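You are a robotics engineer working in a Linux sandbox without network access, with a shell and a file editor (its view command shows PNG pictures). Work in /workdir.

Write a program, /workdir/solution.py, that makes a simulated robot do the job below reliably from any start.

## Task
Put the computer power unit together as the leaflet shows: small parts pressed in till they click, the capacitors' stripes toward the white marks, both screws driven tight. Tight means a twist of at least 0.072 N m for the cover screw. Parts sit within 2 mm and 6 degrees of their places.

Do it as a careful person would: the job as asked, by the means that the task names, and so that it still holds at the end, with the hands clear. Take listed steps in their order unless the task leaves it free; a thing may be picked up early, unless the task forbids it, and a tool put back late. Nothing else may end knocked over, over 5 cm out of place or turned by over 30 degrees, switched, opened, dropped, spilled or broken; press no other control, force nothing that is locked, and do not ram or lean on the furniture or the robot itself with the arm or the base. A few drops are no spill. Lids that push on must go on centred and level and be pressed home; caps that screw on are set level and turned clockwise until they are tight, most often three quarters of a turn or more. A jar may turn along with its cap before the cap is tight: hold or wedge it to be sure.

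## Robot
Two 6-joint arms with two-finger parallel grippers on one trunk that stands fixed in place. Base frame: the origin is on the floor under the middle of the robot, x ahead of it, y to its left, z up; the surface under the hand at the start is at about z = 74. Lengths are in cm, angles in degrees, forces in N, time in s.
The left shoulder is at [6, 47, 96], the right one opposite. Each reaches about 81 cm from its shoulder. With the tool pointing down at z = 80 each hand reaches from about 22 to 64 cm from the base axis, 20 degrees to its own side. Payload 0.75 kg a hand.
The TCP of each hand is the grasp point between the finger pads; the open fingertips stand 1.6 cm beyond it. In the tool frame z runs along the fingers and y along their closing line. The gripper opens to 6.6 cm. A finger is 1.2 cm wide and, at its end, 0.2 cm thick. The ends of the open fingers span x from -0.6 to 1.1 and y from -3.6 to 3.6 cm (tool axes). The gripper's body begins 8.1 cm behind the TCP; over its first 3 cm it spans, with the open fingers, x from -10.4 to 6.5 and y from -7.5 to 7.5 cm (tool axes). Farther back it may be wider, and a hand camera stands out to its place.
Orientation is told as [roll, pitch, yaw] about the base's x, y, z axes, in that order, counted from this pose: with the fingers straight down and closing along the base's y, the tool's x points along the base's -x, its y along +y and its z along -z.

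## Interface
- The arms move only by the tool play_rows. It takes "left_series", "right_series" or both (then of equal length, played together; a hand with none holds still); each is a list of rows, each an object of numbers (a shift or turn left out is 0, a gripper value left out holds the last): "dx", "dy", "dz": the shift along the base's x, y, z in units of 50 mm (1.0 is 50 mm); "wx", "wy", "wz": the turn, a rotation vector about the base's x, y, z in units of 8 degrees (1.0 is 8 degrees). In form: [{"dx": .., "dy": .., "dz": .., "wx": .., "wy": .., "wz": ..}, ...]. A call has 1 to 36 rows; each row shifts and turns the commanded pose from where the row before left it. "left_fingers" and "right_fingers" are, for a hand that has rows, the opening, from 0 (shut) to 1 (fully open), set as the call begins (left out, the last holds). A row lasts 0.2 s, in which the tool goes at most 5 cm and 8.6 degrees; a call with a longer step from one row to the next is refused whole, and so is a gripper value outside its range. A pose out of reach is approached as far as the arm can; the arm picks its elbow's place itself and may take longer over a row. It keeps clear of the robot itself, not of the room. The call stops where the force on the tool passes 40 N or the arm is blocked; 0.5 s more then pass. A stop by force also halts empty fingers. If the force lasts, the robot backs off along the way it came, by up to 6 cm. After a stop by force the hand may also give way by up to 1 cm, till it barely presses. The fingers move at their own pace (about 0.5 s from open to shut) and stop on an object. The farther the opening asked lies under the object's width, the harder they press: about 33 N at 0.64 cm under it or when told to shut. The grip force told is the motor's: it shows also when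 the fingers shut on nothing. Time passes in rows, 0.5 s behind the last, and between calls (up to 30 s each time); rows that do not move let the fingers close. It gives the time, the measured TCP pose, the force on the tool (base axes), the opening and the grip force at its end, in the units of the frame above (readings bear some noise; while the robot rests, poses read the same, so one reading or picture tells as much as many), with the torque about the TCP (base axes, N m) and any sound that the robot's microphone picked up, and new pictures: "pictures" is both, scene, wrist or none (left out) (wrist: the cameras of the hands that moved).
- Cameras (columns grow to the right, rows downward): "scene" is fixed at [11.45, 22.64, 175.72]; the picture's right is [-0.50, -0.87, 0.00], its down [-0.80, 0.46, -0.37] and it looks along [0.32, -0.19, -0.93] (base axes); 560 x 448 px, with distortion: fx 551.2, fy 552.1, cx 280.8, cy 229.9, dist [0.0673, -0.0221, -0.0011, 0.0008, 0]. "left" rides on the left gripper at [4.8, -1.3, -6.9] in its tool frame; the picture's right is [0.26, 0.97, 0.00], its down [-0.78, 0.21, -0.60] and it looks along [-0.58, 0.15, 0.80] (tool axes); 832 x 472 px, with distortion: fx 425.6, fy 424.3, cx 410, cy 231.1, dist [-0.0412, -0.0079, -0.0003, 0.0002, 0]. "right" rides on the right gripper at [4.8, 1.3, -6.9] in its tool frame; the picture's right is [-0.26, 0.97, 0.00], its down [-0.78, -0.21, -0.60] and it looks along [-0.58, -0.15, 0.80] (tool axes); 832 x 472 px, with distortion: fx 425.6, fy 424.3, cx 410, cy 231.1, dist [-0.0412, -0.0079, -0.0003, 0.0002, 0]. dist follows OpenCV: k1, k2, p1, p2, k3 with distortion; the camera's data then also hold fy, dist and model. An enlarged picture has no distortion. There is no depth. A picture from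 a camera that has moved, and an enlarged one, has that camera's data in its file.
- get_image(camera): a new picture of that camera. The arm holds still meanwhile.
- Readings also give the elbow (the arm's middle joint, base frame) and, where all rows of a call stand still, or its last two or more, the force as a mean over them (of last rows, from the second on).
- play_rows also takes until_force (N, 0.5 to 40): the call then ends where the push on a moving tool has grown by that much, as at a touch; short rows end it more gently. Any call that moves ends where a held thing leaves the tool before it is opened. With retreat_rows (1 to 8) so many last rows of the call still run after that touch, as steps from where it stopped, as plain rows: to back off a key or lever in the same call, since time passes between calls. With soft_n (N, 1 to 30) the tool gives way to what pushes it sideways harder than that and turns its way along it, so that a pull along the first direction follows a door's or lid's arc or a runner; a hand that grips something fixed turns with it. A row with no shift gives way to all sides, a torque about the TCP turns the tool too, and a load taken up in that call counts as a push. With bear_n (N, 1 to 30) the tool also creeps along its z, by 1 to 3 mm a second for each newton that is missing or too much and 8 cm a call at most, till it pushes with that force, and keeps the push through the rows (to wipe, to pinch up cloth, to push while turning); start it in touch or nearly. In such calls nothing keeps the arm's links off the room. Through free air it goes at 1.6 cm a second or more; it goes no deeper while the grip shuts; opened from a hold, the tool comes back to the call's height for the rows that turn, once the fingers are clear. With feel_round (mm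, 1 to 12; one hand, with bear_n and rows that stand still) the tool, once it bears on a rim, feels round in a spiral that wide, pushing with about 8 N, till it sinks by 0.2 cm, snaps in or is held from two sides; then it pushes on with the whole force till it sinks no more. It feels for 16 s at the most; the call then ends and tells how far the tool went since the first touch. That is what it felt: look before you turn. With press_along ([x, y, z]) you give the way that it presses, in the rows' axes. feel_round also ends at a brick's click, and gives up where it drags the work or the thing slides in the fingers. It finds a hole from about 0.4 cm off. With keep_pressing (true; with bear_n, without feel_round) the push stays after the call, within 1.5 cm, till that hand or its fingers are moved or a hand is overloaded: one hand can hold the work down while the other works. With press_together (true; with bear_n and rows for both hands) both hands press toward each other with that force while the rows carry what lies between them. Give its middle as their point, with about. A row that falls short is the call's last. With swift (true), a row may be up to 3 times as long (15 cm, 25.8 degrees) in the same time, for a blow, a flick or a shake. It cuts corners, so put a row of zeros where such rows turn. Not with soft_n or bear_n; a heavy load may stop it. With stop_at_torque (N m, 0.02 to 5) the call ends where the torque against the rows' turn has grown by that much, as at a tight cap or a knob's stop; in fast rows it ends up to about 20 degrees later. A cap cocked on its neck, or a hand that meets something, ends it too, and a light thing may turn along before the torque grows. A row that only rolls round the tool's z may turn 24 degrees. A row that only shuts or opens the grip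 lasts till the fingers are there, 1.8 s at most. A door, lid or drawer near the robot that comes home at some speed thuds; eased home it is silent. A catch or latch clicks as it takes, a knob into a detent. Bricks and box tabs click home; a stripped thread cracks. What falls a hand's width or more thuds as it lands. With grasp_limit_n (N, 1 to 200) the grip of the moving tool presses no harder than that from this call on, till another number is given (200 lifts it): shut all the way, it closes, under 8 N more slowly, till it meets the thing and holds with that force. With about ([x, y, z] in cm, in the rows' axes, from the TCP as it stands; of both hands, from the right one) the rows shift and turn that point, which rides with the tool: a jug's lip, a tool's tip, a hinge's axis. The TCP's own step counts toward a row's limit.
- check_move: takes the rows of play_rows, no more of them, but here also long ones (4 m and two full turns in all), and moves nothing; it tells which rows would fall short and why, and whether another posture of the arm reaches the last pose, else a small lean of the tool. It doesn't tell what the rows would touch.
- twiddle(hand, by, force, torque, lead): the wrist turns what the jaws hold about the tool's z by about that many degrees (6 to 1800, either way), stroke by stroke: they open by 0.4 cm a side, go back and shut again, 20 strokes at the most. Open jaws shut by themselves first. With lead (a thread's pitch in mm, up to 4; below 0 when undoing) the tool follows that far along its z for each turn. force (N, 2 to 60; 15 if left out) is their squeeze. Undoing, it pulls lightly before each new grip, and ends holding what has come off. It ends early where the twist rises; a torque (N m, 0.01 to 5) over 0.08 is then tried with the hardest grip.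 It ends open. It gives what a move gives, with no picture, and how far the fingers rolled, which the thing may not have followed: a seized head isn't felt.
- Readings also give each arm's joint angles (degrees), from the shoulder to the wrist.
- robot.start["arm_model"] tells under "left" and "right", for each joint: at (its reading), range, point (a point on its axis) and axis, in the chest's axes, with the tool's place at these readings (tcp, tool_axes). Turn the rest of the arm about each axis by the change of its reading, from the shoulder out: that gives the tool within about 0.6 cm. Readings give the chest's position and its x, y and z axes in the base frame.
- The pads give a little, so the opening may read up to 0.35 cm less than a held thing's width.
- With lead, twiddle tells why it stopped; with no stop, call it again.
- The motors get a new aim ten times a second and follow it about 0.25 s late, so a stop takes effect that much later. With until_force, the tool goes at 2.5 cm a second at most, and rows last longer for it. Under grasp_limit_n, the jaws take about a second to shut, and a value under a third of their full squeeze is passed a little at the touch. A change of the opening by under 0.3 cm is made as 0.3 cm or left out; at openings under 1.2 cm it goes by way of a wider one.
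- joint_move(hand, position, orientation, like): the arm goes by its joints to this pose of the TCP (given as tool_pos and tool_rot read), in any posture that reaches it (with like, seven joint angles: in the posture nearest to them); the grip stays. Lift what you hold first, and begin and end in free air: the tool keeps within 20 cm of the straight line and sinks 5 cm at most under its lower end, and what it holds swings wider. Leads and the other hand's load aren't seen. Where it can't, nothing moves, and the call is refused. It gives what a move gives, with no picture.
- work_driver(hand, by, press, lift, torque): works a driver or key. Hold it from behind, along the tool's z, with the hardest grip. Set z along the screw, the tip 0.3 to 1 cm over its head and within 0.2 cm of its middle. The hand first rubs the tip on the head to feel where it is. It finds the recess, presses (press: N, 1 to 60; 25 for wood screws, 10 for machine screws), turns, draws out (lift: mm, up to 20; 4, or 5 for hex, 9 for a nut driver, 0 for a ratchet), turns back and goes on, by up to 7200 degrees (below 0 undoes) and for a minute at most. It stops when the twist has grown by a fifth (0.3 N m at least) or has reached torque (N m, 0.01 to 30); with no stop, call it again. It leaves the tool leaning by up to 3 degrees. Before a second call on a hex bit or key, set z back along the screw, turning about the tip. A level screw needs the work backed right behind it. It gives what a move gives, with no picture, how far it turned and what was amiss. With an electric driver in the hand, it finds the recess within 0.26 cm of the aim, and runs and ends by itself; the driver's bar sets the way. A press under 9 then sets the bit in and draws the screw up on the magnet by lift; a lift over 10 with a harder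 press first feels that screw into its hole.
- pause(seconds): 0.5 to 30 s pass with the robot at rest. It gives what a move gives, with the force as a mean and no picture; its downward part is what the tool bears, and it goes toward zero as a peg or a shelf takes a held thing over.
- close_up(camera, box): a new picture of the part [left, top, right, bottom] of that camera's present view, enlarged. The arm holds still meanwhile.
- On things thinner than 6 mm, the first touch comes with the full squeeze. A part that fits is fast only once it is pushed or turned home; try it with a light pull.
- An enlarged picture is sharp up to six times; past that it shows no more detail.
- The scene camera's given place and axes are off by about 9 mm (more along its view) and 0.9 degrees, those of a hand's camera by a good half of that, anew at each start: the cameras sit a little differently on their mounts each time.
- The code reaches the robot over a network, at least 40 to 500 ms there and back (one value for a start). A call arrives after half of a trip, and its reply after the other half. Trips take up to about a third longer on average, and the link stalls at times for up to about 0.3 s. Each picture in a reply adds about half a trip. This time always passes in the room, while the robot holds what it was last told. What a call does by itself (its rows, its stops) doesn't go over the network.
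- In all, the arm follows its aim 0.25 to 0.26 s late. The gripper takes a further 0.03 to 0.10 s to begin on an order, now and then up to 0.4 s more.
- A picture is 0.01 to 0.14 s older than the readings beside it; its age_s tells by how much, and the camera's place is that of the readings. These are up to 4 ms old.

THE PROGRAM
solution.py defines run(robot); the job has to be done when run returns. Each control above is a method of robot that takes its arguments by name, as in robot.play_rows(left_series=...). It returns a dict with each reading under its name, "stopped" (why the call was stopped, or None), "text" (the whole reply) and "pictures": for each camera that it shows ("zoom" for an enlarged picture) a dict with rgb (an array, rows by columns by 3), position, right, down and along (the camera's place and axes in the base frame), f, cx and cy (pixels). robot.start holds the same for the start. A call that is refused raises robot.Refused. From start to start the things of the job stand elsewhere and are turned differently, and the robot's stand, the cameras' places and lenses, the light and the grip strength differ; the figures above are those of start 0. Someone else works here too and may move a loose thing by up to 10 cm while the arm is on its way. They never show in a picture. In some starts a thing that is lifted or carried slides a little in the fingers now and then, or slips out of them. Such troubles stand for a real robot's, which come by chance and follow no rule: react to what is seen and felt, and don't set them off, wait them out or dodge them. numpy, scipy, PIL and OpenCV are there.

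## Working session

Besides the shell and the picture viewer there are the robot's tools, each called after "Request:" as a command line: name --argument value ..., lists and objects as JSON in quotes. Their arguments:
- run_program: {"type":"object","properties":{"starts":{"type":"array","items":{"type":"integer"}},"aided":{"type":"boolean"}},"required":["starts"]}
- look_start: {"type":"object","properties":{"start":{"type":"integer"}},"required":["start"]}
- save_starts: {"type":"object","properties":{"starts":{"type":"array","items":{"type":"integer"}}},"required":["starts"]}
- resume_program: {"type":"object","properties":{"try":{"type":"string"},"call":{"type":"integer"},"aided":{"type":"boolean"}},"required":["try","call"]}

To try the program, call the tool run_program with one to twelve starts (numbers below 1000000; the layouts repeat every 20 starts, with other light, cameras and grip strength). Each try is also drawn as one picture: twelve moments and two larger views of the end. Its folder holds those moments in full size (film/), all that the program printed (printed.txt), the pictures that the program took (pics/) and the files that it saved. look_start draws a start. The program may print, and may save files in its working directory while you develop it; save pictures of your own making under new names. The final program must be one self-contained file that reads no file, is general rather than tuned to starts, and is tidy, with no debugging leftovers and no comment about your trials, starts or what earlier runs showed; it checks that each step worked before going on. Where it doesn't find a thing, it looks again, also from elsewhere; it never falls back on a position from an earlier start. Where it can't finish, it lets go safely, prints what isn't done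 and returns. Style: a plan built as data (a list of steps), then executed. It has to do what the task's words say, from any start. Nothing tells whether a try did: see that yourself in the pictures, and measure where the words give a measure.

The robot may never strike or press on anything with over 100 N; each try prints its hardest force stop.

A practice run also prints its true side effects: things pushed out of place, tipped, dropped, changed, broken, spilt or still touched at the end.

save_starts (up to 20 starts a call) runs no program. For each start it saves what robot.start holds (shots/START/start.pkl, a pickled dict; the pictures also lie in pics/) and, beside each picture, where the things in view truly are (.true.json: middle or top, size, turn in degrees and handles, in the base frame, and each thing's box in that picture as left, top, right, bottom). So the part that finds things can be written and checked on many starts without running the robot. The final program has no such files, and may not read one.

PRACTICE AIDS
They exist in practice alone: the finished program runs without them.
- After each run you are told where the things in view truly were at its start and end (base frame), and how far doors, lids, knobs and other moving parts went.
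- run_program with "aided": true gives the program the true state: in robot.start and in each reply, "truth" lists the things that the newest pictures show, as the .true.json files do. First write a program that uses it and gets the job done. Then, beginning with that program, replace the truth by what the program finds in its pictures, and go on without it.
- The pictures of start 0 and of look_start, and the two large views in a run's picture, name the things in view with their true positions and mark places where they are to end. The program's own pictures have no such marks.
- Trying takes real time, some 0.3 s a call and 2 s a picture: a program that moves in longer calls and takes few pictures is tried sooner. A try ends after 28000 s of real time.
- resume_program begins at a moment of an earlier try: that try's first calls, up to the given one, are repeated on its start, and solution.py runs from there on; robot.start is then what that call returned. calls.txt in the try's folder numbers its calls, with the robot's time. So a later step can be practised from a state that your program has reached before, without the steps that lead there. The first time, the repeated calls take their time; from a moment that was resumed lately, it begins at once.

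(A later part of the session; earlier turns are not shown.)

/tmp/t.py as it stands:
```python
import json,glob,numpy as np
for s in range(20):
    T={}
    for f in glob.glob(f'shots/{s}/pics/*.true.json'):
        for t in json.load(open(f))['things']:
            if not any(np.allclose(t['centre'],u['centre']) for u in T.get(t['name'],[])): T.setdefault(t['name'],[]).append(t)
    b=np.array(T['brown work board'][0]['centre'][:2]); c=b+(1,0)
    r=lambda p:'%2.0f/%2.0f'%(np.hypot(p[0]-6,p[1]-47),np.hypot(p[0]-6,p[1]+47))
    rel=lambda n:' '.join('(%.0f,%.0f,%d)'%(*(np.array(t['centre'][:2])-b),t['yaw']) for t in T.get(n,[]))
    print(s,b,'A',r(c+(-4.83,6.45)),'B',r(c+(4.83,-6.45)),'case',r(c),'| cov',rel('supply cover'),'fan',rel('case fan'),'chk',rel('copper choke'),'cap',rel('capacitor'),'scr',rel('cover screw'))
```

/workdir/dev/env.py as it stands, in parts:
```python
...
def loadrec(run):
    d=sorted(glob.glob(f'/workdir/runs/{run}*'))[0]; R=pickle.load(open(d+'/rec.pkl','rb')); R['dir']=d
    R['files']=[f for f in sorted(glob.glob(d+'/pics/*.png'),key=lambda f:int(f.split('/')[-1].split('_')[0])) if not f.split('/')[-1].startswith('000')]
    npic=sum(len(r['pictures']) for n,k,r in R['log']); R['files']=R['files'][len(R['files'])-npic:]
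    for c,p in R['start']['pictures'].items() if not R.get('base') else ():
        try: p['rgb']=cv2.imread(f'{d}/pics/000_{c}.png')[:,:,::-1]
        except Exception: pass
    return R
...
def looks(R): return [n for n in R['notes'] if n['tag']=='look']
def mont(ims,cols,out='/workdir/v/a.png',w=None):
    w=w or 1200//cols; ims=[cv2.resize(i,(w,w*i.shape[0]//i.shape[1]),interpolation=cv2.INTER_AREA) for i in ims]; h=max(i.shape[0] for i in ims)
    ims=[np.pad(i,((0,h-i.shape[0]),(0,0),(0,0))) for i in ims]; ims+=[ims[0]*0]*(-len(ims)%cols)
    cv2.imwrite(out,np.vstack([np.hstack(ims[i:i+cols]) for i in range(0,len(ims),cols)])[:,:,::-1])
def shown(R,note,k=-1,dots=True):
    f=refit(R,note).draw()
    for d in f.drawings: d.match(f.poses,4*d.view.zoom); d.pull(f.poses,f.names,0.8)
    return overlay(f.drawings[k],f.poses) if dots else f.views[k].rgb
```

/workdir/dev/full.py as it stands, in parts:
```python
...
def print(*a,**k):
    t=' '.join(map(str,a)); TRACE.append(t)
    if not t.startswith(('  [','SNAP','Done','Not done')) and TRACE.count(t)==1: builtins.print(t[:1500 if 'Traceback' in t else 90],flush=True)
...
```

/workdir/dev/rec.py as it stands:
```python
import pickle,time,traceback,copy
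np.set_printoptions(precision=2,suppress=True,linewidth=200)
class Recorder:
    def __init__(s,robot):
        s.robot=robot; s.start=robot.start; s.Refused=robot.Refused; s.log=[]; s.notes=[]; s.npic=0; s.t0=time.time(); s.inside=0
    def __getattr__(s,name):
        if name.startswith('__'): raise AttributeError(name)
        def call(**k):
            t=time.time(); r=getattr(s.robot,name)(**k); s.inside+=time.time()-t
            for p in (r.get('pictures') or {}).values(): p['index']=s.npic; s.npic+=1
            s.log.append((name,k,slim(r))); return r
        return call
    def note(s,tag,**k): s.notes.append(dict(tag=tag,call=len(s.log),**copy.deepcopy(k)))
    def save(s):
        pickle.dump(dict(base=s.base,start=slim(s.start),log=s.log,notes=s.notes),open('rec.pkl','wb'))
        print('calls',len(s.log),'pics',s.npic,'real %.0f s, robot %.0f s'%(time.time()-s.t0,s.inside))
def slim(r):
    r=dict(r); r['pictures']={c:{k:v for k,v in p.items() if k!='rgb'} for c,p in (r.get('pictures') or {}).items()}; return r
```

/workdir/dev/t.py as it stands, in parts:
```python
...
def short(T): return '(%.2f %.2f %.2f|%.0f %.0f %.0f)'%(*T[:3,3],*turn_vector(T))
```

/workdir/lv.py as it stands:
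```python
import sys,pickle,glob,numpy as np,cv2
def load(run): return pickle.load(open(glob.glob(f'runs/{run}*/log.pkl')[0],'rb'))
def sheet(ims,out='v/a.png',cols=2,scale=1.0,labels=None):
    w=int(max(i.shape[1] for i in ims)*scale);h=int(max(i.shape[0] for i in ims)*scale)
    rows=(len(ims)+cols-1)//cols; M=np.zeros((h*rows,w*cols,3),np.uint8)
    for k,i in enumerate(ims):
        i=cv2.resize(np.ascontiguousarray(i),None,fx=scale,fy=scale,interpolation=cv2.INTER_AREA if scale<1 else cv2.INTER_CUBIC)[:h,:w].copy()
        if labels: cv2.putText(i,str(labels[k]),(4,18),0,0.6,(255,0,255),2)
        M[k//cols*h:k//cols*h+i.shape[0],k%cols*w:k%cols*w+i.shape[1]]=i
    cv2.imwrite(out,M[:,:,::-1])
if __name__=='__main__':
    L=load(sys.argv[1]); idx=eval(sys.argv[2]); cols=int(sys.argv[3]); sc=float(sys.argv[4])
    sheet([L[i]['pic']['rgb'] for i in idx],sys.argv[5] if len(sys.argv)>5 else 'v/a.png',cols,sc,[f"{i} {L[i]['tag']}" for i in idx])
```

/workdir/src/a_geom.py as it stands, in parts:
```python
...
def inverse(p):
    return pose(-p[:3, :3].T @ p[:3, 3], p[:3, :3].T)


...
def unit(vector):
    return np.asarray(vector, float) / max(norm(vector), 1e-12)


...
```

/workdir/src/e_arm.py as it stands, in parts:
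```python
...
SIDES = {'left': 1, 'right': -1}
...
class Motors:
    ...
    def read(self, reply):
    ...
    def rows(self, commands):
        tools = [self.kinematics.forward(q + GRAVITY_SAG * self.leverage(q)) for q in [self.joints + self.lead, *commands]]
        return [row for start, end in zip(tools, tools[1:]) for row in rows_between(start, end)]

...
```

```bash
cd /workdir; cat dev/t.py; cat dev/full.py; cat dev/mk.py; ls runs/039_start23; for s in 23; do cat runs/039_start$s/printed.txt | head -40; done
```

```text
exec(open('/workdir/dev/off.py').read())
exec(open('/workdir/dev/rec.py').read()); exec(open('/workdir/dev/hooks.py').read())
def scene_at(run,name):
    R=loadrec(run); n=[n for n in R['notes'] if n['tag']=='snap' and n['name']==name][-1]
    rep=[r for c,k,r in R['log'][:n['call']] if 'left_tool_pos' in r][-1]
    return restore(Fake({'start':rep}),n['state'])
class Frozen(Scene):
    def __init__(s,note):
        s.P=note['poses']; s.arms={k:None for k in SIDES}; s.hold=None
        s.beliefs={n:Belief(n,p,inverse(s.P[p])@s.P[n],spread_of(.1,.1,.1,2,2,2)) for n,p in note['parents'].items()}
    def pose_of(s,n): return s.P[n] if n in SIDES else Scene.pose_of(s,n)
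def view_of(R,note,k=0): return View(picof(R,note['pics'][k]),note['side'],note['mount'],finger_bodies(note['side'],note['gape'],True))
def crop(v,poses,p,r=3.0,size=200):
    px=v.project(poses,np.array([p],float))[0]; d=norm(v.camera(poses)[:3,3]-p); h=max(int(r*v.f/d),4)
    M=np.float32([[size/2/h,0,size/2-px[0]*size/2/h],[0,size/2/h,size/2-px[1]*size/2/h]]); return cv2.warpAffine(v.rgb,M,(size,size),flags=cv2.INTER_CUBIC)
def all_pics(R): return [q for n,k,r in R['log'] for q in r['pictures'].values()]
def zooms_after(R,note):
    """enlarged pictures taken right after a look, from the same place"""
    out=[]; 
    for n,k,r in R['log'][note['call']:]:
        if n!='close_up': break
        out.append(View(picof(R,r['pictures']['zoom']),note['side'],note['mount'],finger_bodies(note['side'],note['gape'],True)))
    return out
def short(T): return '(%.2f %.2f %.2f|%.0f %.0f %.0f)'%(*T[:3,3],*turn_vector(T))
def short(T): return '(%.2f %.2f %.2f|%.0f %.0f %.0f)'%(*T[:3,3],*turn_vector(T))
import builtins
TRACE=[]
def print(*a,**k):
    t=' '.join(map(str,a)); TRACE.append(t)
    if not t.startswith(('  [','SNAP','Done','Not done')) and TRACE.count(t)==1: builtins.print(t[:1500 if 'Traceback' in t else 90],flush=True)
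def trace(robot):
    G=globals()
    def say(*a): print('  [%d t%.0f]'%(len(robot.log)+robot.base,next((r['time'] for n,k,r in reversed(robot.log) if 'time' in r),0)),*a,flush=True)
    def wrap(owner,name,tell):
        old=owner[name] if isinstance(owner,dict) else getattr(owner,name)
        def new(*a,**k):
            t=time.process_time(); r=old(*a,**k); m=tell(r,time.process_time()-t,*a,**k)
            if m: say(m)
            return r
        owner.__setitem__(name,new) if isinstance(owner,dict) else setattr(owner,name,new)
    def look(fit,t,S,arm,around=None,wide=True,focus=None):
        s='look %s%s reg %.2f/%d'%(arm.side[0],'w'*wide+'z'*(around is not None),*fit.support('world',*fit.riders('case')))
        if focus: s+=' %s %.2f/%d %s'%(focus,*fit.support(focus),short(inverse(S.pose_of('case'))@S.pose_of(focus)))
        return s+' pic %s'%fit.views[-1].index
    wrap(Scene,'look',look)
    wrap(Scene,'forget',lambda r,t,S,n:'FORGET '+n)
    wrap(G,'spot_part',lambda r,t,S,a,v,n:r and 'spotted %s %s'%(n,short(S.pose_of(n))))
    wrap(G,'plan_move',lambda m,t,S,n,*a:m and 'PLAN %s %s lean %.0f>%.0f w%.1f final %s to %s cpu %.0f'%(n,m.arm.side,*[math.degrees(math.acos(min(1,-(p@m.grasp.tool)[2,2]))) for p in (S.pose_of(n),m.target)],m.grasp.width,m.final,short(m.target),t))
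    wrap(G,'trim',lambda r,t,a,g,p,*x:'trim left %s'%tip_error(a,g,p))
    wrap(G,'lower',lambda r,t,a,g,p,*x:'lower left %s F %s'%(tip_error(a,g,p),a.force))
    wrap(G,'press',lambda r,t,a,p,m:'pressed clicks %d'%a.clicks)
    wrap(Hold,'pick',lambda r,t,H:'picked %s opening %.2f'%(H.name,H.arm.opening))
    wrap(G,'plan_fetch',lambda m,t,S,n:m and 'FETCH %s %s %s w%.1f span %.1f'%(n,m.arm.side,short(S.pose_of(n)@m.grasp.tool),m.grasp.width,m.grasp.span))
    wrap(G,'travel',lambda r,t,S,a,g,o=None:'travel %s %s q %s cpu %.1f'%(a.side,short(a.tool()),np.round(a.joints).astype(int),t))
    wrap(G,'examine',lambda r,t,S,n:'examined %s %s'%(n,short(S.pose_of(n))))
    wrap(G,'sits_right',lambda r,t,S,a,n,f:'sits_right %s %s'%(r,short(S.beliefs[n].mean)))
    wrap(G,'best_stroke',lambda r,t,*a:len(a[1])>8 and 'stroke %s'%(r,))
    wrap(G,'reckon_screw',lambda r,t,S,n,turned:'turned %.0f'%turned)
    wrap(Motors,'play',lambda r,t,a,*x,**k:(not r or 'heard' in a.reply['text']) and 'PLAY %s %s: %s'%(a.side,r,' | '.join(l for l in a.reply['text'].split('\n') if any(w in l for w in ('heard','stop','reach')))[:200]))
    tw=Driver.twists
    def twists(D,c,first,span,force):
        got=[]
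        try:
            for x in tw(D,c,first,span,force): got.append(x[1]); yield x
        finally: say('twists from',first,'F',force,np.array(got))
    Driver.twists=twists
    wrap(Driver,'stroke',lambda r,t,*a:'STROKE %s'%(r,))
    wrap(Driver,'seat',lambda r,t,D,head,angle:'seated %s'%(D.scene.pose_of('driver')[:3,3]-head()))
def run(robot):
    robot=Recorder(robot); instrument(robot); trace(robot)
    try:
        if 'STATE' in globals(): S=restore(robot,STATE); S.last_seen=getattr(S,'last_seen',{}); S.doubts=getattr(S,'doubts',[])
        else: S=Scene(robot)
        def snapped(k,f):
            def g(S,*a): f(S,*a); snapshot(S,'s%d'%k)
            return g
        carry_out(S,[(t,snapped(k,f),*a) for k,(t,f,*a) in enumerate(PLAN) if FIRST<=k<=LAST])
    except Exception: print(traceback.format_exc()[-1500:])
    robot.save(); open('trace.txt','w').write('\n'.join(TRACE)+'\n')
"""mk.py [RUN SNAP] [last]: traced build of solution.py; with RUN and SNAP (sK) it resumes after that plan step."""
import sys,pickle,glob,base64,zlib,subprocess
a=sys.argv[1:]; text=''; first=0; x=[p for p in a if p.endswith('.py')]; a=[p for p in a if p not in x]
if len(a)>=2:
    run,name=a[:2]; a=a[2:]
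    R=pickle.load(open(sorted(glob.glob(f'/workdir/runs/{run}*'))[0]+'/rec.pkl','rb'))
    n=[n for n in R['notes'] if n['tag']=='snap' and n['name']==name][-1]
    base=R.get('base',0)+n['call']; first=int(name[1:])+1 if name[1:].isdigit() else 0
    text='import base64,zlib\nSTATE=pickle.loads(zlib.decompress(base64.b64decode(%r)))\nRecorder.base=%d\n'%(base64.b64encode(zlib.compress(pickle.dumps(n['state']))),base)
    print('resume at call',base)
open('/workdir/dev/state.py','w').write(text+'FIRST,LAST=%d,%d\n'%(first,int(a[0]) if a else 99))
subprocess.run(['python3','build.py','dev/rec.py','dev/hooks.py','dev/state.py','dev/full.py',*x],cwd='/workdir')
calls.txt
film
film.png
pics
printed.txt
rec.pkl
solution.py
trace.txt
Setback: the screw 1 does not go in.
Setback: the screw 2 does not sit right.
Setback: no hand can take the screw 2.
Could not set the second screw in its hole: no hand can take the screw 2.
calls 1095 pics 294 real 2512 s, robot 2137 s
```

```bash
cd /workdir; awk '/Done: put on the cover/{f=1} f' runs/039_start23/trace.txt | grep -v "trim left\|turned" | cut -c1-170 | head -90
```

```text
Done: put on the cover.
  [701 t1326] travel right (-15.23 -19.22 20.15|-110 -125 -40) q [ 47 -12 129  17  38 121] cpu 0.1
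  [702 t1326] look rw reg 0.87/334 pic 211
  [703 t1326] look rz reg 0.90/256 screw 1 0.78/56 (-15.33 -20.51 0.12|45 78 96) pic 212
  [705 t1326] PLAN screw 1 right lean 30>48 w0.9 final True to (5.88 -6.41 8.08|-0 0 -165) cpu 16
  [706 t1352] travel right (-12.46 -19.34 4.96|36 -146 10) q [44 38 90 10 81 14] cpu 0.6
  [708 t1352] look rwz reg 0.88/816 screw 1 0.76/87 (-15.33 -20.53 0.11|45 78 96) pic 214
  [711 t1357] look rz reg 0.89/282 screw 1 0.80/56 (-15.32 -20.53 0.11|44 78 96) pic 215
  [717 t1368] look rz reg 0.87/177 screw 1 0.83/82 (-15.30 -20.48 2.98|45 78 96) pic 216
  [717 t1368] picked screw 1 opening 0.78
  [718 t1375] travel right (6.02 -6.95 13.24|-115 86 52) q [ 29  47  63  53  69 -95] cpu 0.1
  [720 t1375] look rwz reg 0.72/1505 screw 1 0.80/80 (4.94 -6.26 10.73|-0 1 -165) pic 218
  [724 t1382] look rz reg 0.75/685 screw 1 0.80/47 (4.91 -6.40 8.82|1 1 -165) pic 219
  [731 t1393] look rz reg 0.76/677 screw 1 0.81/49 (4.72 -6.36 8.90|-1 1 -165) pic 220
  [735 t1401] lower left [-0.11 -0.19 -0.57 -1.14  0.04 -0.43] F [-1.6 -2.3  3.1]
  [736 t1401] look rz reg 0.75/674 screw 1 0.79/42 (5.02 -6.12 8.62|0 2 -164) pic 221
  [738 t1403] look rz reg 0.76/674 screw 1 0.81/44 (4.90 -6.32 8.69|0 -1 -165) pic 222
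  [742 t1411] lower left [-0.   -0.12 -0.58 -0.3   1.35 -0.48] F [-12.   -7.    2.2]
  [743 t1411] look rz reg 0.76/669 screw 1 0.80/46 (4.93 -6.20 8.63|2 -0 -164) pic 223
  [746 t1415] look rz reg 0.76/691 screw 1 0.80/42 (4.99 -6.33 8.60|0 -0 -165) pic 224
  [748 t1420] lower left [-0.31 -0.15 -0.57 -1.12  1.15  0.06] F [-5.5 -4.   5.3]
  [749 t1420] look rz reg 0.75/668 screw 1 0.78/46 (5.34 -6.12 8.62|2 1 -165) pic 225
  [752 t1423] look rz reg 0.76/719 screw 1 0.80/51 (4.66 -6.25 8.91|-0 -1 -165) pic 226
  [761 t1439] lower left [-0.02 -0.21 -0.59 -0.06  0.11 -0.02] F [-10.8  -6.3   4.7]
  [762 t1439] look rz reg 0.76/691 screw 1 0.80/45 (4.85 -6.12 8.63|0 -1 -165) pic 227
  [769 t1449] look rz reg 0.76/681 screw 1 0.81/46 (5.04 -6.19 8.70|0 -2 -165) pic 228
  [772 t1456] lower left [-0.12 -0.16 -0.63 -0.32  0.36 -0.56] F [-11.8  -7.6   5.2]
  [773 t1456] look rz reg 0.75/676 screw 1 0.79/47 (5.04 -6.03 8.63|1 -1 -164) pic 229
  [776 t1459] look rz reg 0.76/704 screw 1 0.79/45 (4.89 -6.48 8.60|-0 -2 -166) pic 230
  [787 t1478] lower left [-0.15 -0.12 -0.61 -0.51  0.93 -0.1 ] F [-5.1 -3.1  3.7]
  [788 t1478] look rz reg 0.76/707 screw 1 0.79/46 (5.08 -6.27 8.62|1 -0 -165) pic 231
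Setback: the screw 1 does not go in.
  [791 t1493] travel right (5.64 -16.14 3.54|-91 -124 -25) q [25 45 79 38 57 78] cpu 0.1
  [793 t1493] look rwz reg 0.87/125 screw 1 0.82/115 (3.98 -13.90 2.26|77 13 14) pic 233
  [799 t1503] look rwz reg 0.88/140 screw 1 0.76/89 (4.10 -13.90 0.14|76 13 14) pic 235
  [801 t1507] travel right (3.99 -14.77 20.09|-86 -138 -36) q [29 24 81 29 62 84] cpu 0.0
  [802 t1507] look rw reg 0.85/417 pic 236
  [803 t1507] look rz reg 0.00/0 screw 1 0.82/72 (4.12 -13.86 0.18|76 14 14) pic 237
  [805 t1507] PLAN screw 1 right lean 45>32 w0.9 final True to (5.91 -6.31 8.07|-0 0 120) cpu 0
  [807 t1518] travel right (5.64 -15.27 5.24|-119 85 49) q [  22   47   78   53   64 -114] cpu 0.1
  [809 t1518] look rwz reg 0.77/859 screw 1 0.83/74 (4.15 -13.89 0.16|77 13 13) pic 239
  [811 t1522] look rz reg 0.84/229 screw 1 0.85/34 (4.16 -13.90 0.16|77 13 13) pic 240
  [816 t1532] look rz reg 0.76/357 screw 1 0.88/44 (4.18 -14.05 2.76|77 13 14) pic 241
  [816 t1532] picked screw 1 opening 0.78
  [817 t1538] travel right (5.12 -7.31 12.84|-159 -46 -45) q [  46   32   84  -12   34 -156] cpu 0.1
  [819 t1538] look rwz reg 0.58/890 screw 1 0.84/34 (5.11 -6.54 10.65|1 2 121) pic 243
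  [821 t1541] look rz reg 0.74/215 screw 1 0.84/19 (4.94 -6.13 9.13|-0 1 120) pic 244
  [830 t1554] look rz reg 0.72/273 screw 1 0.85/18 (4.90 -6.28 8.83|-0 1 120) pic 245
  [841 t1574] lower left [ 0.04  0.05  0.08  1.02 -0.26 -0.28] F [-8.2 -8.4  2.7]
  [842 t1574] look rz reg 0.67/284 screw 1 0.86/14 (4.90 -6.25 8.01|-0 2 120) pic 246
  [846 t1580] look rwz reg 0.65/1330 screw 1 0.84/37 (4.84 -6.19 7.36|0 0 120) pic 248
  [846 t1580] sits_right True (4.79 -6.48 6.52|0 -0 120)
SNAP s11 call 846
Done: set the first screw in its hole.
  [848 t1587] travel right (5.84 -6.32 12.93|-139 97 18) q [ 39  52  43  16  81 -71] cpu 0.1
  [850 t1587] look rwz reg 0.77/834 pic 250
  [854 t1596] lower left [-0.05 -0.05 -0.28 -0.1  -0.13 -0.66] F [5.9 5.1 6.6]
  [859 t1612] look rz reg 0.87/456 pic 251
  [864 t1621] lower left [-0.14 -0.08 -0.2  -0.17 -0.22 -0.68] F [0.4 1.3 3.1]
  [869 t1637] look rz reg 0.87/475 pic 252
  [871 t1641] lower left [-0.14 -0.17 -0.25 -0.32 -0.22 -0.57] F [-14.5 -10.9   0.1]
  [876 t1657] look rz reg 0.87/453 pic 253
  [878 t1662] lower left [-0.02 -0.03 -0.25  0.03 -0.35 -0.1 ] F [-6.8 -3.8  3.5]
  [883 t1677] look rz reg 0.78/485 pic 254
  [889 t1688] lower left [-0.28 -0.21 -0.24 -0.61 -0.22 -0.14] F [3.5 2.5 4.4]
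  [894 t1704] look rz reg 0.77/492 pic 255
  [897 t1710] lower left [-0.02  0.02 -0.25 -0.16 -0.44 -0.61] F [-13.   -9.3   3.7]
  [902 t1725] look rz reg 0.86/470 pic 256
  [904 t1730] lower left [-0.17 -0.15 -0.25  0.18  0.    0.59] F [-1.5  1.   2.7]
  [909 t1745] look rz reg 0.87/458 pic 257
  [911 t1750] lower left [-0.3  -0.23 -0.28 -0.63 -0.09  0.54] F [2.7 2.5 3.9]
  [916 t1765] look rz reg 0.86/484 pic 258
  [921 t1774] lower left [-0.07 -0.04 -0.29 -0.19 -0.07 -0.89] F [-13.5 -12.5   4.3]
  [926 t1790] look rz reg 0.85/484 pic 259
  [929 t1796] lower left [-0.12 -0.04 -0.29  0.39 -0.25 -0.7 ] F [-14.  -10.6   1. ]
  [934 t1812] look rz reg 0.85/473 pic 260
  [938 t1820] lower left [-0.04  0.03 -0.28  0.01 -0.07 -0.75] F [-3.9 -3.2  3.8]
  [943 t1836] look rz reg 0.85/465 pic 261
  [946 t1842] lower left [-0.19 -0.07 -0.27  0.27  0.11 -0.82] F [3.8 2.1 3.5]
  [951 t1858] look rz reg 0.85/429 pic 262
  [954 t1865] lower left [-0.12 -0.13 -0.32 -0.44 -0.29 -0.94] F [-7.2 -6.6  0.6]
  [959 t1880] look rz reg 0.85/436 pic 263
  [963 t1888] lower left [-0.1  -0.04 -0.29 -0.12 -0.32 -0.71] F [-8.3 -5.1  2. ]
  [968 t1904] look rz reg 0.86/481 pic 264
  [973 t1913] lower left [-0.15  0.02 -0.28  0.1   0.21 -0.16] F [4.7 3.4 3.7]
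  [978 t1930] look rz reg 0.85/428 pic 265
  [987 t1946] lower left [-0.04 -0.01 -0.29 -1.24 -0.46 -0.77] F [-10.   -9.2   3. ]
  [992 t1962] look rz reg 0.84/414 pic 266
  [994 t1967] lower left [-0.14 -0.04 -0.26  0.15 -0.14 -0.77] F [-7.7 -6.7  2.5]
  [999 t1983] look rz reg 0.85/402 pic 267
```

```bash
cd /workdir; cat dev/off.py | head -60; cat dev/hooks.py | head -50; grep -n "def mont\|def shown\|def refit\|def looks\|def picof\|def loadrec" -A8 dev/env.py | head -80
```

```text
exec(open('/workdir/dev/env.py').read())
class Fake:
    def __init__(s,R): s.start=R['start']
def truth_of(R):
    T={}
    for r in [R['start']]+[l[2] for l in R['log']]:
        for t in r.get('truth') or []:
            if not any(u['centre']==t['centre'] for u in T.get(t['name'],[])): T.setdefault(t['name'],[]).append(t)
    return T
def survey_views(R):
    """yields (scene, arm, tag, picture) in order, with readings set"""
    S=Scene(Fake(R)); notes={n['call']:n for n in R['notes']}
    for i,(name,k,r) in enumerate(R['log']):
        for a in S.arms.values():
            if name=='play_rows' and a.side+'_series' in k: a.read(r)
        if i+1 in notes:
            n=notes[i+1]; a=S.arms[n['side']]
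            if n['tag']=='high': a.mount=n['mount']
            yield S,a,n['tag'],picof(R,r['pictures'][a.side])
def register(S,a,pic,R):
    own=View(pic,'base',a.reading@a.mount); p=R['start']['pictures']['scene']; sc=View(p,'base',camera_pose(p))
    v=View(pic,a.side,a.mount,finger_bodies(a.side,a.opening,True)); out=[]
    for stand in (inverse(locate_bench([own])),inverse(locate_bench([own,sc])),S.arms['left'].ends()[0]):
        a.stand=stand
        f=S.fit(a,[v]); f.search(a.side,a.belief().spread,(16,8,4)).refine(12,8,5,4); out.append((f.support()[0],stand,f))
        if out[-1][0]>0.68: break
    _,a.stand,f=max(out,key=lambda o:o[0]); return f
KIND={'supply cover':'cover','case fan':'fan','capacitor':'capacitor','copper choke':'choke','cover screw':'screw'}
def instrument(robot):
    old=Scene.adopt
    def adopt(S,arm,fit):
        robot.note('look',side=arm.side,poses=fit.poses,before=S.poses(),mount=arm.mount,gape=arm.gape(),pics=[v.index for v in fit.views],support={n:fit.support(n) for n in fit.poses},parents={n:b.parent for n,b in S.beliefs.items()})
        old(S,arm,fit)
    Scene.adopt=adopt
    init=View.__init__
    def vinit(v,picture,*a,**k): init(v,picture,*a,**k); v.index=picture.get('index')
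    View.__init__=vinit
def snapshot(S,tag):
    st=dict(beliefs={n:tuple(b) for n,b in S.beliefs.items()},extra={k:v for k,v in vars(S).items() if k not in('robot','arms','beliefs','hold')},
            hold={k:(tuple(v) if k=='grasp' else v) for k,v in vars(S.hold).items() if k not in ('scene','arm','helper')} if S.hold else None,
            arms={s:{k:v for k,v in vars(a).items() if k not in('robot','kinematics','reply')} for s,a in S.arms.items()},
            wide={s:{k:v for k,v in S.robot.start['pictures'][s].items() if k!='rgb'} for s in S.arms})
    S.robot.note('snap',name=tag,state=st); print('SNAP',tag,'call',len(S.robot.log)+S.robot.base)
def restore(robot,st):
    robot.start=dict(robot.start); robot.start['pictures']={s:dict(p,rgb=np.zeros((472,832,3),np.uint8)) for s,p in st['wide'].items()}
    S=Scene(robot); S.beliefs={n:Belief(*b) for n,b in st['beliefs'].items()}; vars(S).update(st['extra'])
    if st.get('hold'):
        S.hold=Driver.__new__(Driver); vars(S.hold).update({k:(Grasp(*v) if k=='grasp' else v) for k,v in st['hold'].items()},scene=S,arm=S.arms['right'],helper=S.arms['left'])
    for s,a in S.arms.items():
        vars(a).update(st['arms'][s])
        if 'told_mount' not in st['arms'][s]: a.told_mount=TOLD0[s]
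        a.crept(a.read,robot.start)
    return S
Recorder.base=0
TOLD0={s:np.array(m) for s,m in {'left': [[0.25665787185464833, -0.7741103248157537, -0.578688121382054, 4.804037574830012], [0.9665022860761922, 0.20572887299101522, 0.1534567099456418, -1.2480795429292542], [0.00026043144404004664, -0.5986892648373568, 0.8009813333305389, -6.905846829617829], [0.0, 0.0, 0.0, 1.0]], 'right': [[-0.25620152866852064, -0.7746355652753939, -0.5781872687273419, 4.755389290191996], [0.9666227621871533, -0.2059967606978659, -0.1523344025611542, 1.2461388001309643], [-0.0011010583957298762, -0.5979172815636428, 0.801557054786465, -6.911006496128863], [0.0, 0.0, 0.0, 1.0]]}.items()}
9:def loadrec(run):
10-    d=sorted(glob.glob(f'/workdir/runs/{run}*'))[0]; R=pickle.load(open(d+'/rec.pkl','rb')); R['dir']=d
11-    R['files']=[f for f in sorted(glob.glob(d+'/pics/*.png'),key=lambda f:int(f.split('/')[-1].split('_')[0])) if not f.split('/')[-1].startswith('000')]
12-    npic=sum(len(r['pictures']) for n,k,r in R['log']); R['files']=R['files'][len(R['files'])-npic:]
13-    for c,p in R['start']['pictures'].items() if not R.get('base') else ():
14-        try: p['rgb']=cv2.imread(f'{d}/pics/000_{c}.png')[:,:,::-1]
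15-        except Exception: pass
16-    return R
17:def picof(R,p):
18-    if isinstance(p,int): p=[q for n,k,r in R['log'] for q in r['pictures'].values()][p]
19-    return dict(p,rgb=np.ascontiguousarray(cv2.imread(R['files'][p['index']])[:,:,::-1]))
20:def refit(R,note,S=None):
21-    """Fit of a recorded look, at its recorded poses."""
22-    side=note['side']; views=[View(picof(R,i),side,note['mount'],finger_bodies(side,note['gape'],True)) for i in note['pics']]
23-    bodies=[Body(MESHES['bench'],'world')]+[Body(MESHES[kind_of(n)],n) for n in note['parents']]
24-    B=[Belief(side,'world',note['poses'][side],spread_of(.1,.1,.1,.5,.5,.5))]+[Belief(n,p,inverse(note['poses'][p])@note['poses'][n],spread_of(.1,.1,.1,2,2,2)) for n,p in note['parents'].items()]
25-    return Fit(views,bodies,note['poses'],B)
26:def looks(R): return [n for n in R['notes'] if n['tag']=='look']
27:def mont(ims,cols,out='/workdir/v/a.png',w=None):
28-    w=w or 1200//cols; ims=[cv2.resize(i,(w,w*i.shape[0]//i.shape[1]),interpolation=cv2.INTER_AREA) for i in ims]; h=max(i.shape[0] for i in ims)
29-    ims=[np.pad(i,((0,h-i.shape[0]),(0,0),(0,0))) for i in ims]; ims+=[ims[0]*0]*(-len(ims)%cols)
30-    cv2.imwrite(out,np.vstack([np.hstack(ims[i:i+cols]) for i in range(0,len(ims),cols)])[:,:,::-1])
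31:def shown(R,note,k=-1,dots=True):
32-    f=refit(R,note).draw()
33-    for d in f.drawings: d.match(f.poses,4*d.view.zoom); d.pull(f.poses,f.names,0.8)
34-    return overlay(f.drawings[k],f.poses) if dots else f.views[k].rgb
```

```bash
cd /workdir; grep -n "def cover_solids" -A22 src/c_models.py; grep -n "def screw_solids" -A12 src/c_models.py; grep -n "SCREW_HOLE" src/c_models.py; grep -n "def case_solids" -A25 src/c_models.py
```

```text
146:def cover_solids():
147-    solids = placed(box((-7.19, 7.19), (-7.81, 7.81), (-0.150, 0), 'slate') + twice(dot(*SCREW_HOLE, 0.01, 0.3, 'hole')), (0, 0, 7.76))
148-    side = box((7.09, 7.21), (-7.5, 7.5), (0, 7.700), 'slate')
149-    side += patch([(7.250, -5.03, 1.45), (7.250, 5.03, 1.45), (7.250, 5.03, 6.48), (7.250, -5.03, 6.48)], 'label')
150-    for y in np.linspace(-3.26, 3.26, 12):
151-        solids += sheet_at((-1.46, 1.46), (y - 0.130, y + 0.130), 9.260, 'black')
152-    return solids + twice(side) + rounded_box((-2.08, 2.08), (-4.16, 4.16), (7.600, 9.250), 0.150, 'slate')
153-
154-
155-def screw_solids():
156-    return lathe([(0, -0.06), (0.08, -0.06), (0.24, 0.08), (0.24, 1.18), (0.44, 1.18), (0.44, 1.46), (0.34, 1.56), (0, 1.56)],
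157-                 'zinc')
158-
159-
160-def driver_solids():
161-    solids = lathe([(0, 0), (0.12, 0), (0.28, 0.42), (0.28, 1.57)], 'black', sides=16)
162-    solids += lathe([(0.28, 1.56), (0.28, 10.400)], 'steel', sides=16)
163-    solids += lathe([(0, 10.31), (0.9, 10.31), (1.3, 10.85), (1.2, 12.76)], 'orange')
164-    solids += lathe([(1.25, 12.76), (1.38, 13.27), (1.62, 15.14), (1.62, 18.84)], 'black')
165-    return solids + lathe([(1.64, 18.84), (1.65, 19.2), (1.56, 19.92), (0.93, 20.4), (0, 20.55)], 'orange')
166-
167-
168-def finger_solids():
155:def screw_solids():
156-    return lathe([(0, -0.06), (0.08, -0.06), (0.24, 0.08), (0.24, 1.18), (0.44, 1.18), (0.44, 1.46), (0.34, 1.56), (0, 1.56)],
157-                 'zinc')
158-
159-
160-def driver_solids():
161-    solids = lathe([(0, 0), (0.12, 0), (0.28, 0.42), (0.28, 1.57)], 'black', sides=16)
162-    solids += lathe([(0.28, 1.56), (0.28, 10.400)], 'steel', sides=16)
163-    solids += lathe([(0, 10.31), (0.9, 10.31), (1.3, 10.85), (1.2, 12.76)], 'orange')
164-    solids += lathe([(1.25, 12.76), (1.38, 13.27), (1.62, 15.14), (1.62, 18.84)], 'black')
165-    return solids + lathe([(1.64, 18.84), (1.65, 19.2), (1.56, 19.92), (0.93, 20.4), (0, 20.55)], 'orange')
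166-
167-
12:SCREW_HOLE = (-4.83, 6.47)
79:    solids += twice(placed(tab, (*SCREW_HOLE, 0)))
147:    solids = placed(box((-7.19, 7.19), (-7.81, 7.81), (-0.150, 0), 'slate') + twice(dot(*SCREW_HOLE, 0.01, 0.3, 'hole')), (0, 0, 7.76))
70:def case_solids():
71-    solids = box((-7.21, 7.21), (-7.3, 7.3), (0, 0.19), 'steel')
72-    outline = [(6.94, 0), (6.94, 7.72), (6.61, 8.31)]
73-    solids += twice(hull([(s * x, y, z) for x, z in outline for s in (-1, 1) for y in (7.29, 7.51)], 'steel'))
74-    solids += sheet_at((-6.52, 6.52), (-4.26, 5.53), 0.27, 'ivory')
75-    for x, y in BOARD_HOLES:
76-        peg = [(0.46, 0.32), (0.46, 0.92), (0.2, 0.92), (0.2, 1.52), (0.08, 1.87), (0, 1.87)]
77-        solids += lathe(peg, 'white', (x, y + BOARD_SEAT[1], 0), 12)
78-    tab = placed(box((-0.9, 0.9), (-0.91, 0.82), (-0.200, 0), 'steel') + dot(0, 0, 0.01, 0.27, 'hole'), (0, 0, 8.29))
79-    solids += twice(placed(tab, (*SCREW_HOLE, 0)))
80-    guide = placed(leaf(1.38, [(4.11, 4.32, 0.14), (4.11, 4.32, 4.43), (4.2, 4.38, 4.92)], 'black'), (0, -0.01, 0))
81-    lip = leaf(0.53, [(1.44, 1.62, 0.23), (1.44, 1.62, 4.57), (1.5, 1.64, 4.97)], 'black')
82-    guide += placed(lip, (3.83, 0, 0), 90 * Z)
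83-    solids += placed(guide + [(p * (-1, 1, 1), f[:, ::-1], c) for p, f, c in guide], (*FAN_SLOT, 0))
84-    solids += rounded_box((3.04, 6.2), (-7.75, -5.6), (2.04, 4.4), 0.19, 'black')
85-    return solids + box((3.84, 5.38), (-7.8, -7.53), (5.37, 6.38), 'red')
86-
87-
88-def board_solids():
89-    solids = box((-6.15, 6.15), (-4.6, 4.6), (-0.26, 0), 'ochre')
90-    for x, y in BOARD_HOLES:
91-        solids += dot(x, y, 0.01, 0.24, 'hole')
92-    for x, y in RINGS:
93-        solids += patch([(x - 1.33, y, 0.01), (x - 2.18, y + 0.75, 0.01), (x - 2.18, y - 0.75, 0.01)], 'white')
94-        solids += flared_ring((x, y), (1.19, 1.32), (1.24, 1.36), 0.47, 'black')
95-    solids += tray(CHOKE_SOCKET, [(1.38, 0.91, 0), (1.41, 1.01, 0.63), (1.41, 0.9, 0.63), (1.18, 0.76, 0.06)], 'ivory')
```

```bash
cd /workdir; export OMP_NUM_THREADS=1 OPENBLAS_NUM_THREADS=1; rm -f v/a.png; cat > /tmp/a.py <<'E'
exec(open('/workdir/dev/t.py').read())
R=loadrec('039_start23'); L=looks(R)
ims=[]
for n in L:
    if n['pics'][-1] in (219,221,223,225,227,231):
        im=shown(R,n); ims.append(im)
mont(ims,2,w=800)
E
python3 /tmp/a.py
```

```text
(no output)
```

View /workdir/v/a.png

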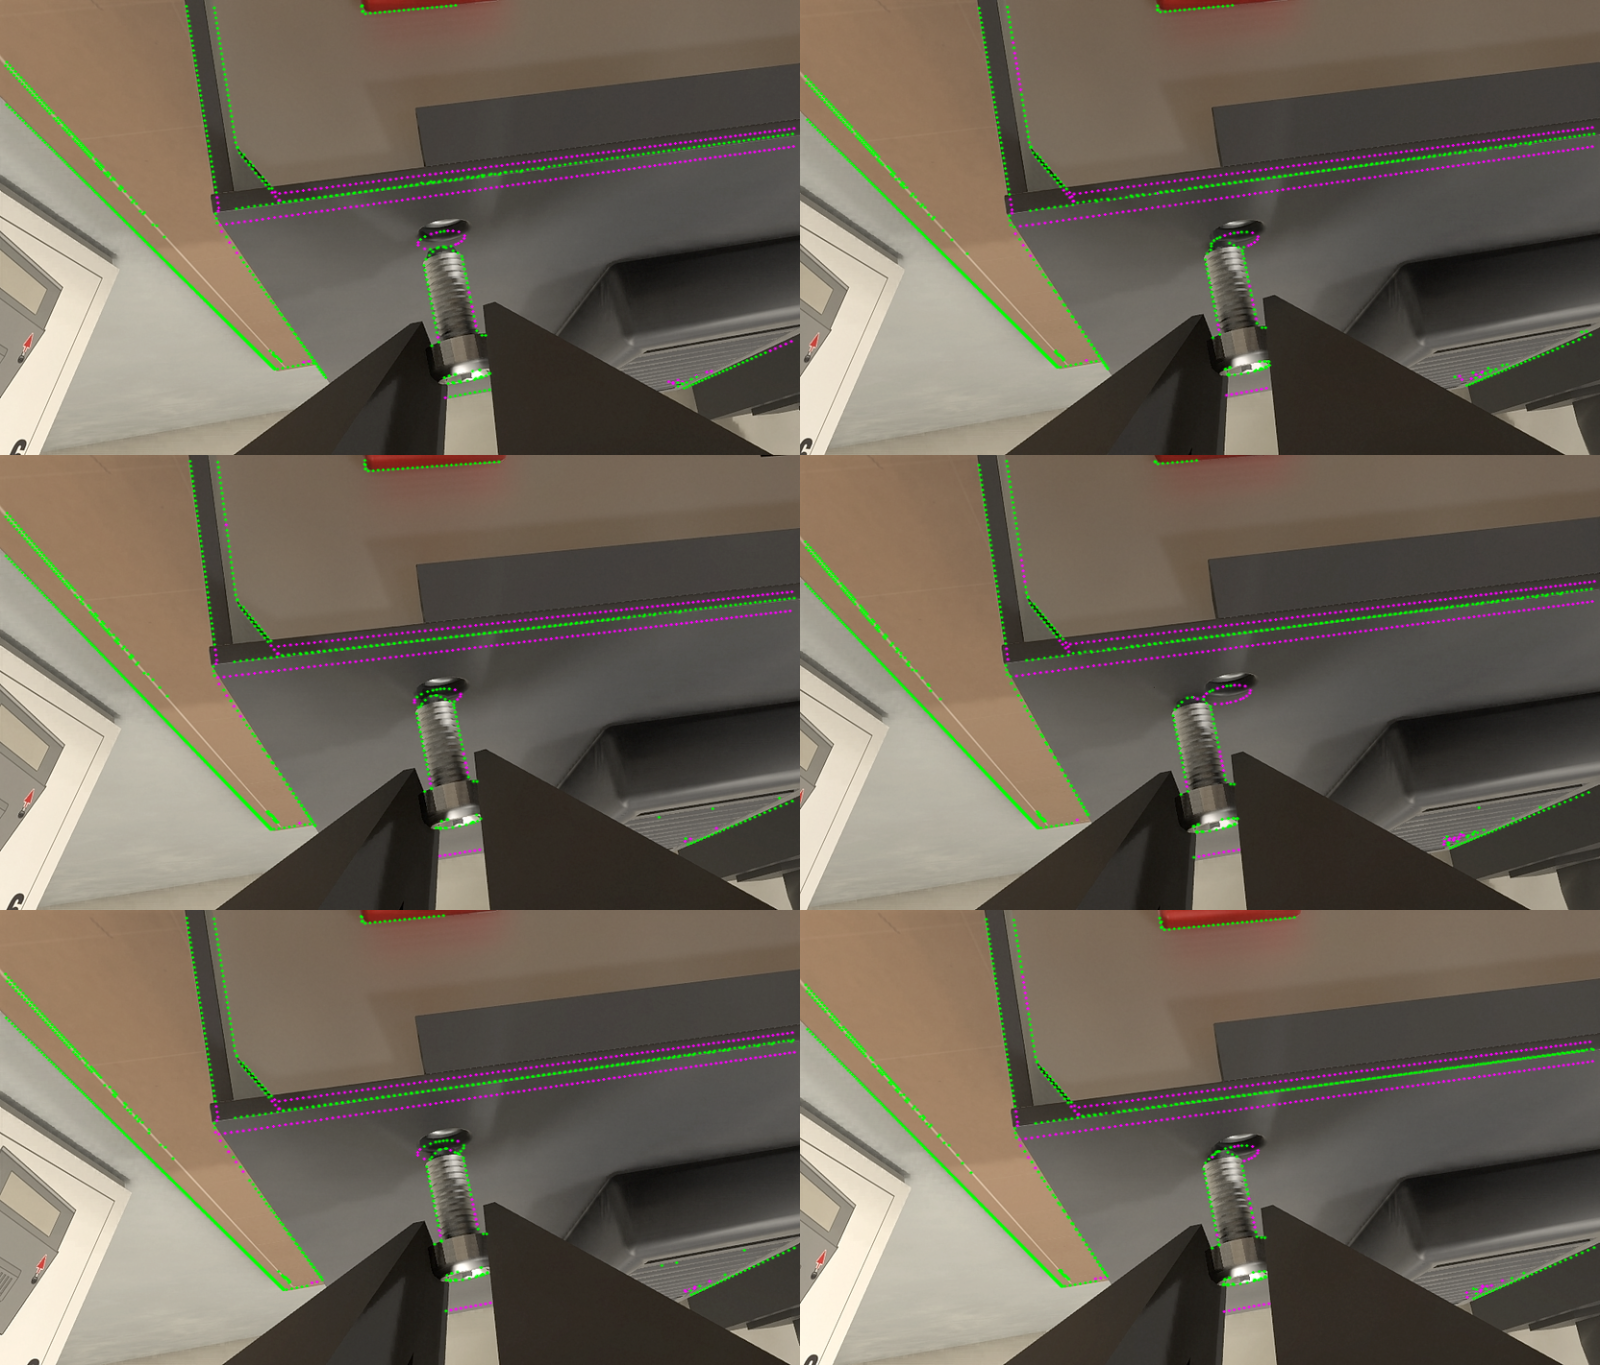

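```bash
cd /workdir; export OMP_NUM_THREADS=1 OPENBLAS_NUM_THREADS=1; cat > /tmp/a.py <<'E'
exec(open('/workdir/dev/t.py').read())
for s in range(20,32):
    R=loadrec('039_start%d'%s); L=looks(R); cur=None; rows=[]
    for n in L:
        P=n['poses']; held=[k for k,p in n['parents'].items() if p in SIDES and k.startswith('screw')]
        if held and 'cover' in P and n['parents'].get('cover')=='case':
            T=inverse(P['cover'])@P[held[0]]
            if T[2,2]>0.9 and 7<T[2,3]<8.6:
                cam=(P[n['side']]@n['mount'])[:3,3]; ray=unit(cam-P[held[0]][:3,3])
                key=(held[0],n['side'],round(math.degrees(math.acos(ray[2]))/8))
                if not rows or rows[-1][0][:2]!=key[:2] or n['call']-rows[-1][1][-1][0]>25: rows.append((key,[]))
                rows[-1][1].append((n['call'],T,inverse(P['case'])@P['cover'],math.degrees(math.acos(ray[2])),n['pics'][-1]))
    for key,rs in rows:
        c,T,C,el,pic=rs[-1]
        print(s,key[:2],'ray %.0f'%el,'n',len(rs),'last',short(T),'cover',short(C),'pic',rs[0][4],pic,'zs',np.round([r[1][2,3] for r in rs][:7],2))
E
python3 /tmp/a.py
```

```text
23 ('screw 1', 'right') ray 69 n 13 last (5.02 -6.56 7.81|1 0 -165) cover (0.05 0.21 0.75|-0 -0 0) pic 219 231 zs [7.98 8.06 7.79 7.86 7.81 7.78 7.8 ]
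23 ('screw 1', 'right') ray 9 n 3 last (4.84 -6.51 7.21|-0 1 120) cover (0.04 0.22 0.77|-0 0 0) pic 244 246 zs [8.33 8.04 7.21]
23 ('screw 2', 'right') ray 9 n 7 last (-4.59 6.47 7.53|-1 2 135) cover (-0.01 0.10 0.73|-1 0 -0) pic 277 283 zs [8.12 7.91 7.84 7.9  7.88 8.33 7.53]
24 ('screw 1', 'right') ray 25 n 13 last (-4.51 6.48 8.05|-0 0 105) cover (-0.01 -0.04 0.65|-0 0 0) pic 199 211 zs [8.39 8.04 8.03 7.89 8.03 8.06 8.05]
24 ('screw 1', 'right') ray 12 n 3 last (-4.74 6.52 7.38|0 1 166) cover (-0.05 -0.01 0.61|0 0 0) pic 224 226 zs [8.2  8.14 7.38]
24 ('screw 2', 'right') ray 7 n 5 last (4.83 -6.38 7.08|0 2 150) cover (-0.01 0.02 0.69|0 0 0) pic 255 259 zs [7.95 7.75 7.83 8.1  7.08]
25 ('screw 1', 'left') ray 11 n 3 last (4.80 -6.51 7.10|-1 -0 135) cover (-0.05 -0.05 0.80|1 0 -180) pic 211 213 zs [8.1  8.17 7.1 ]
25 ('screw 2', 'right') ray 10 n 9 last (-4.73 6.35 7.51|-1 1 -29) cover (0.00 -0.07 0.82|-1 -0 180) pic 252 260 zs [7.87 7.72 7.63 8.13 7.74 8.21 7.71]
26 ('screw 1', 'left') ray 12 n 9 last (4.81 -6.44 7.08|-0 0 -15) cover (-0.04 0.08 0.79|-0 1 -0) pic 233 241 zs [7.96 8.12 7.78 8.18 7.79 8.08 7.93]
26 ('screw 2', 'right') ray 63 n 13 last (-4.78 6.33 7.70|0 1 -150) cover (-0.03 -0.02 0.74|-0 0 -0) pic 280 292 zs [8.06 7.89 7.68 8.16 7.9  7.99 7.9 ]
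26 ('screw 2', 'right') ray 67 n 13 last (-4.82 6.41 7.69|1 0 165) cover (-0.03 0.01 0.72|0 0 -0) pic 305 317 zs [8.01 7.88 7.7  7.96 7.89 8.06 7.89]
26 ('screw 2', 'right') ray 9 n 3 last (-4.70 6.37 7.46|0 2 165) cover (0.02 0.02 0.72|0 0 0) pic 330 332 zs [8.17 8.06 7.46]
27 ('screw 1', 'right') ray 9 n 3 last (4.82 -6.42 7.46|1 -0 -45) cover (0.03 0.02 0.77|-0 -0 -180) pic 224 226 zs [8.1  7.99 7.46]
27 ('screw 2', 'right') ray 5 n 3 last (-4.75 6.31 7.35|0 -0 -60) cover (0.00 -0.00 0.73|-0 0 -180) pic 255 257 zs [8.05 7.78 7.35]
29 ('screw 1', 'right') ray 70 n 13 last (5.03 -6.40 7.88|-0 -0 105) cover (0.08 0.11 0.84|0 0 -0) pic 219 231 zs [7.94 7.92 7.83 8.04 7.84 7.88 7.84]
29 ('screw 1', 'right') ray 78 n 3 last (-4.81 6.44 7.38|-0 -0 90) cover (0.09 0.05 0.74|0 -0 -0) pic 244 246 zs [8.13 8.18 7.38]
29 ('screw 2', 'right') ray 69 n 9 last (4.78 -6.55 7.04|-0 -1 165) cover (0.04 0.10 0.72|0 -0 -0) pic 302 310 zs [7.91 7.88 7.9  8.04 7.9  7.79 7.89]
30 ('screw 1', 'left') ray 12 n 5 last (-4.75 6.51 7.42|-1 -0 -75) cover (-0.05 -0.06 0.73|0 0 -0) pic 221 225 zs [8.09 8.04 7.66 7.82 7.42]
30 ('screw 2', 'right') ray 55 n 3 last (4.74 -6.57 7.29|-1 -0 136) cover (-0.04 -0.02 0.68|-0 0 0) pic 254 256 zs [8.11 7.96 7.29]
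31 ('screw 1', 'left') ray 16 n 5 last (-4.81 6.46 7.35|-0 -0 -75) cover (-0.07 -0.09 0.75|0 0 0) pic 215 219 zs [7.98 8.03 7.6  8.13 7.35]
31 ('screw 2', 'right') ray 8 n 3 last (4.79 -6.38 7.52|-1 -1 135) cover (-0.08 -0.02 0.76|0 0 0) pic 262 264 zs [8.24 8.02 7.52]
```

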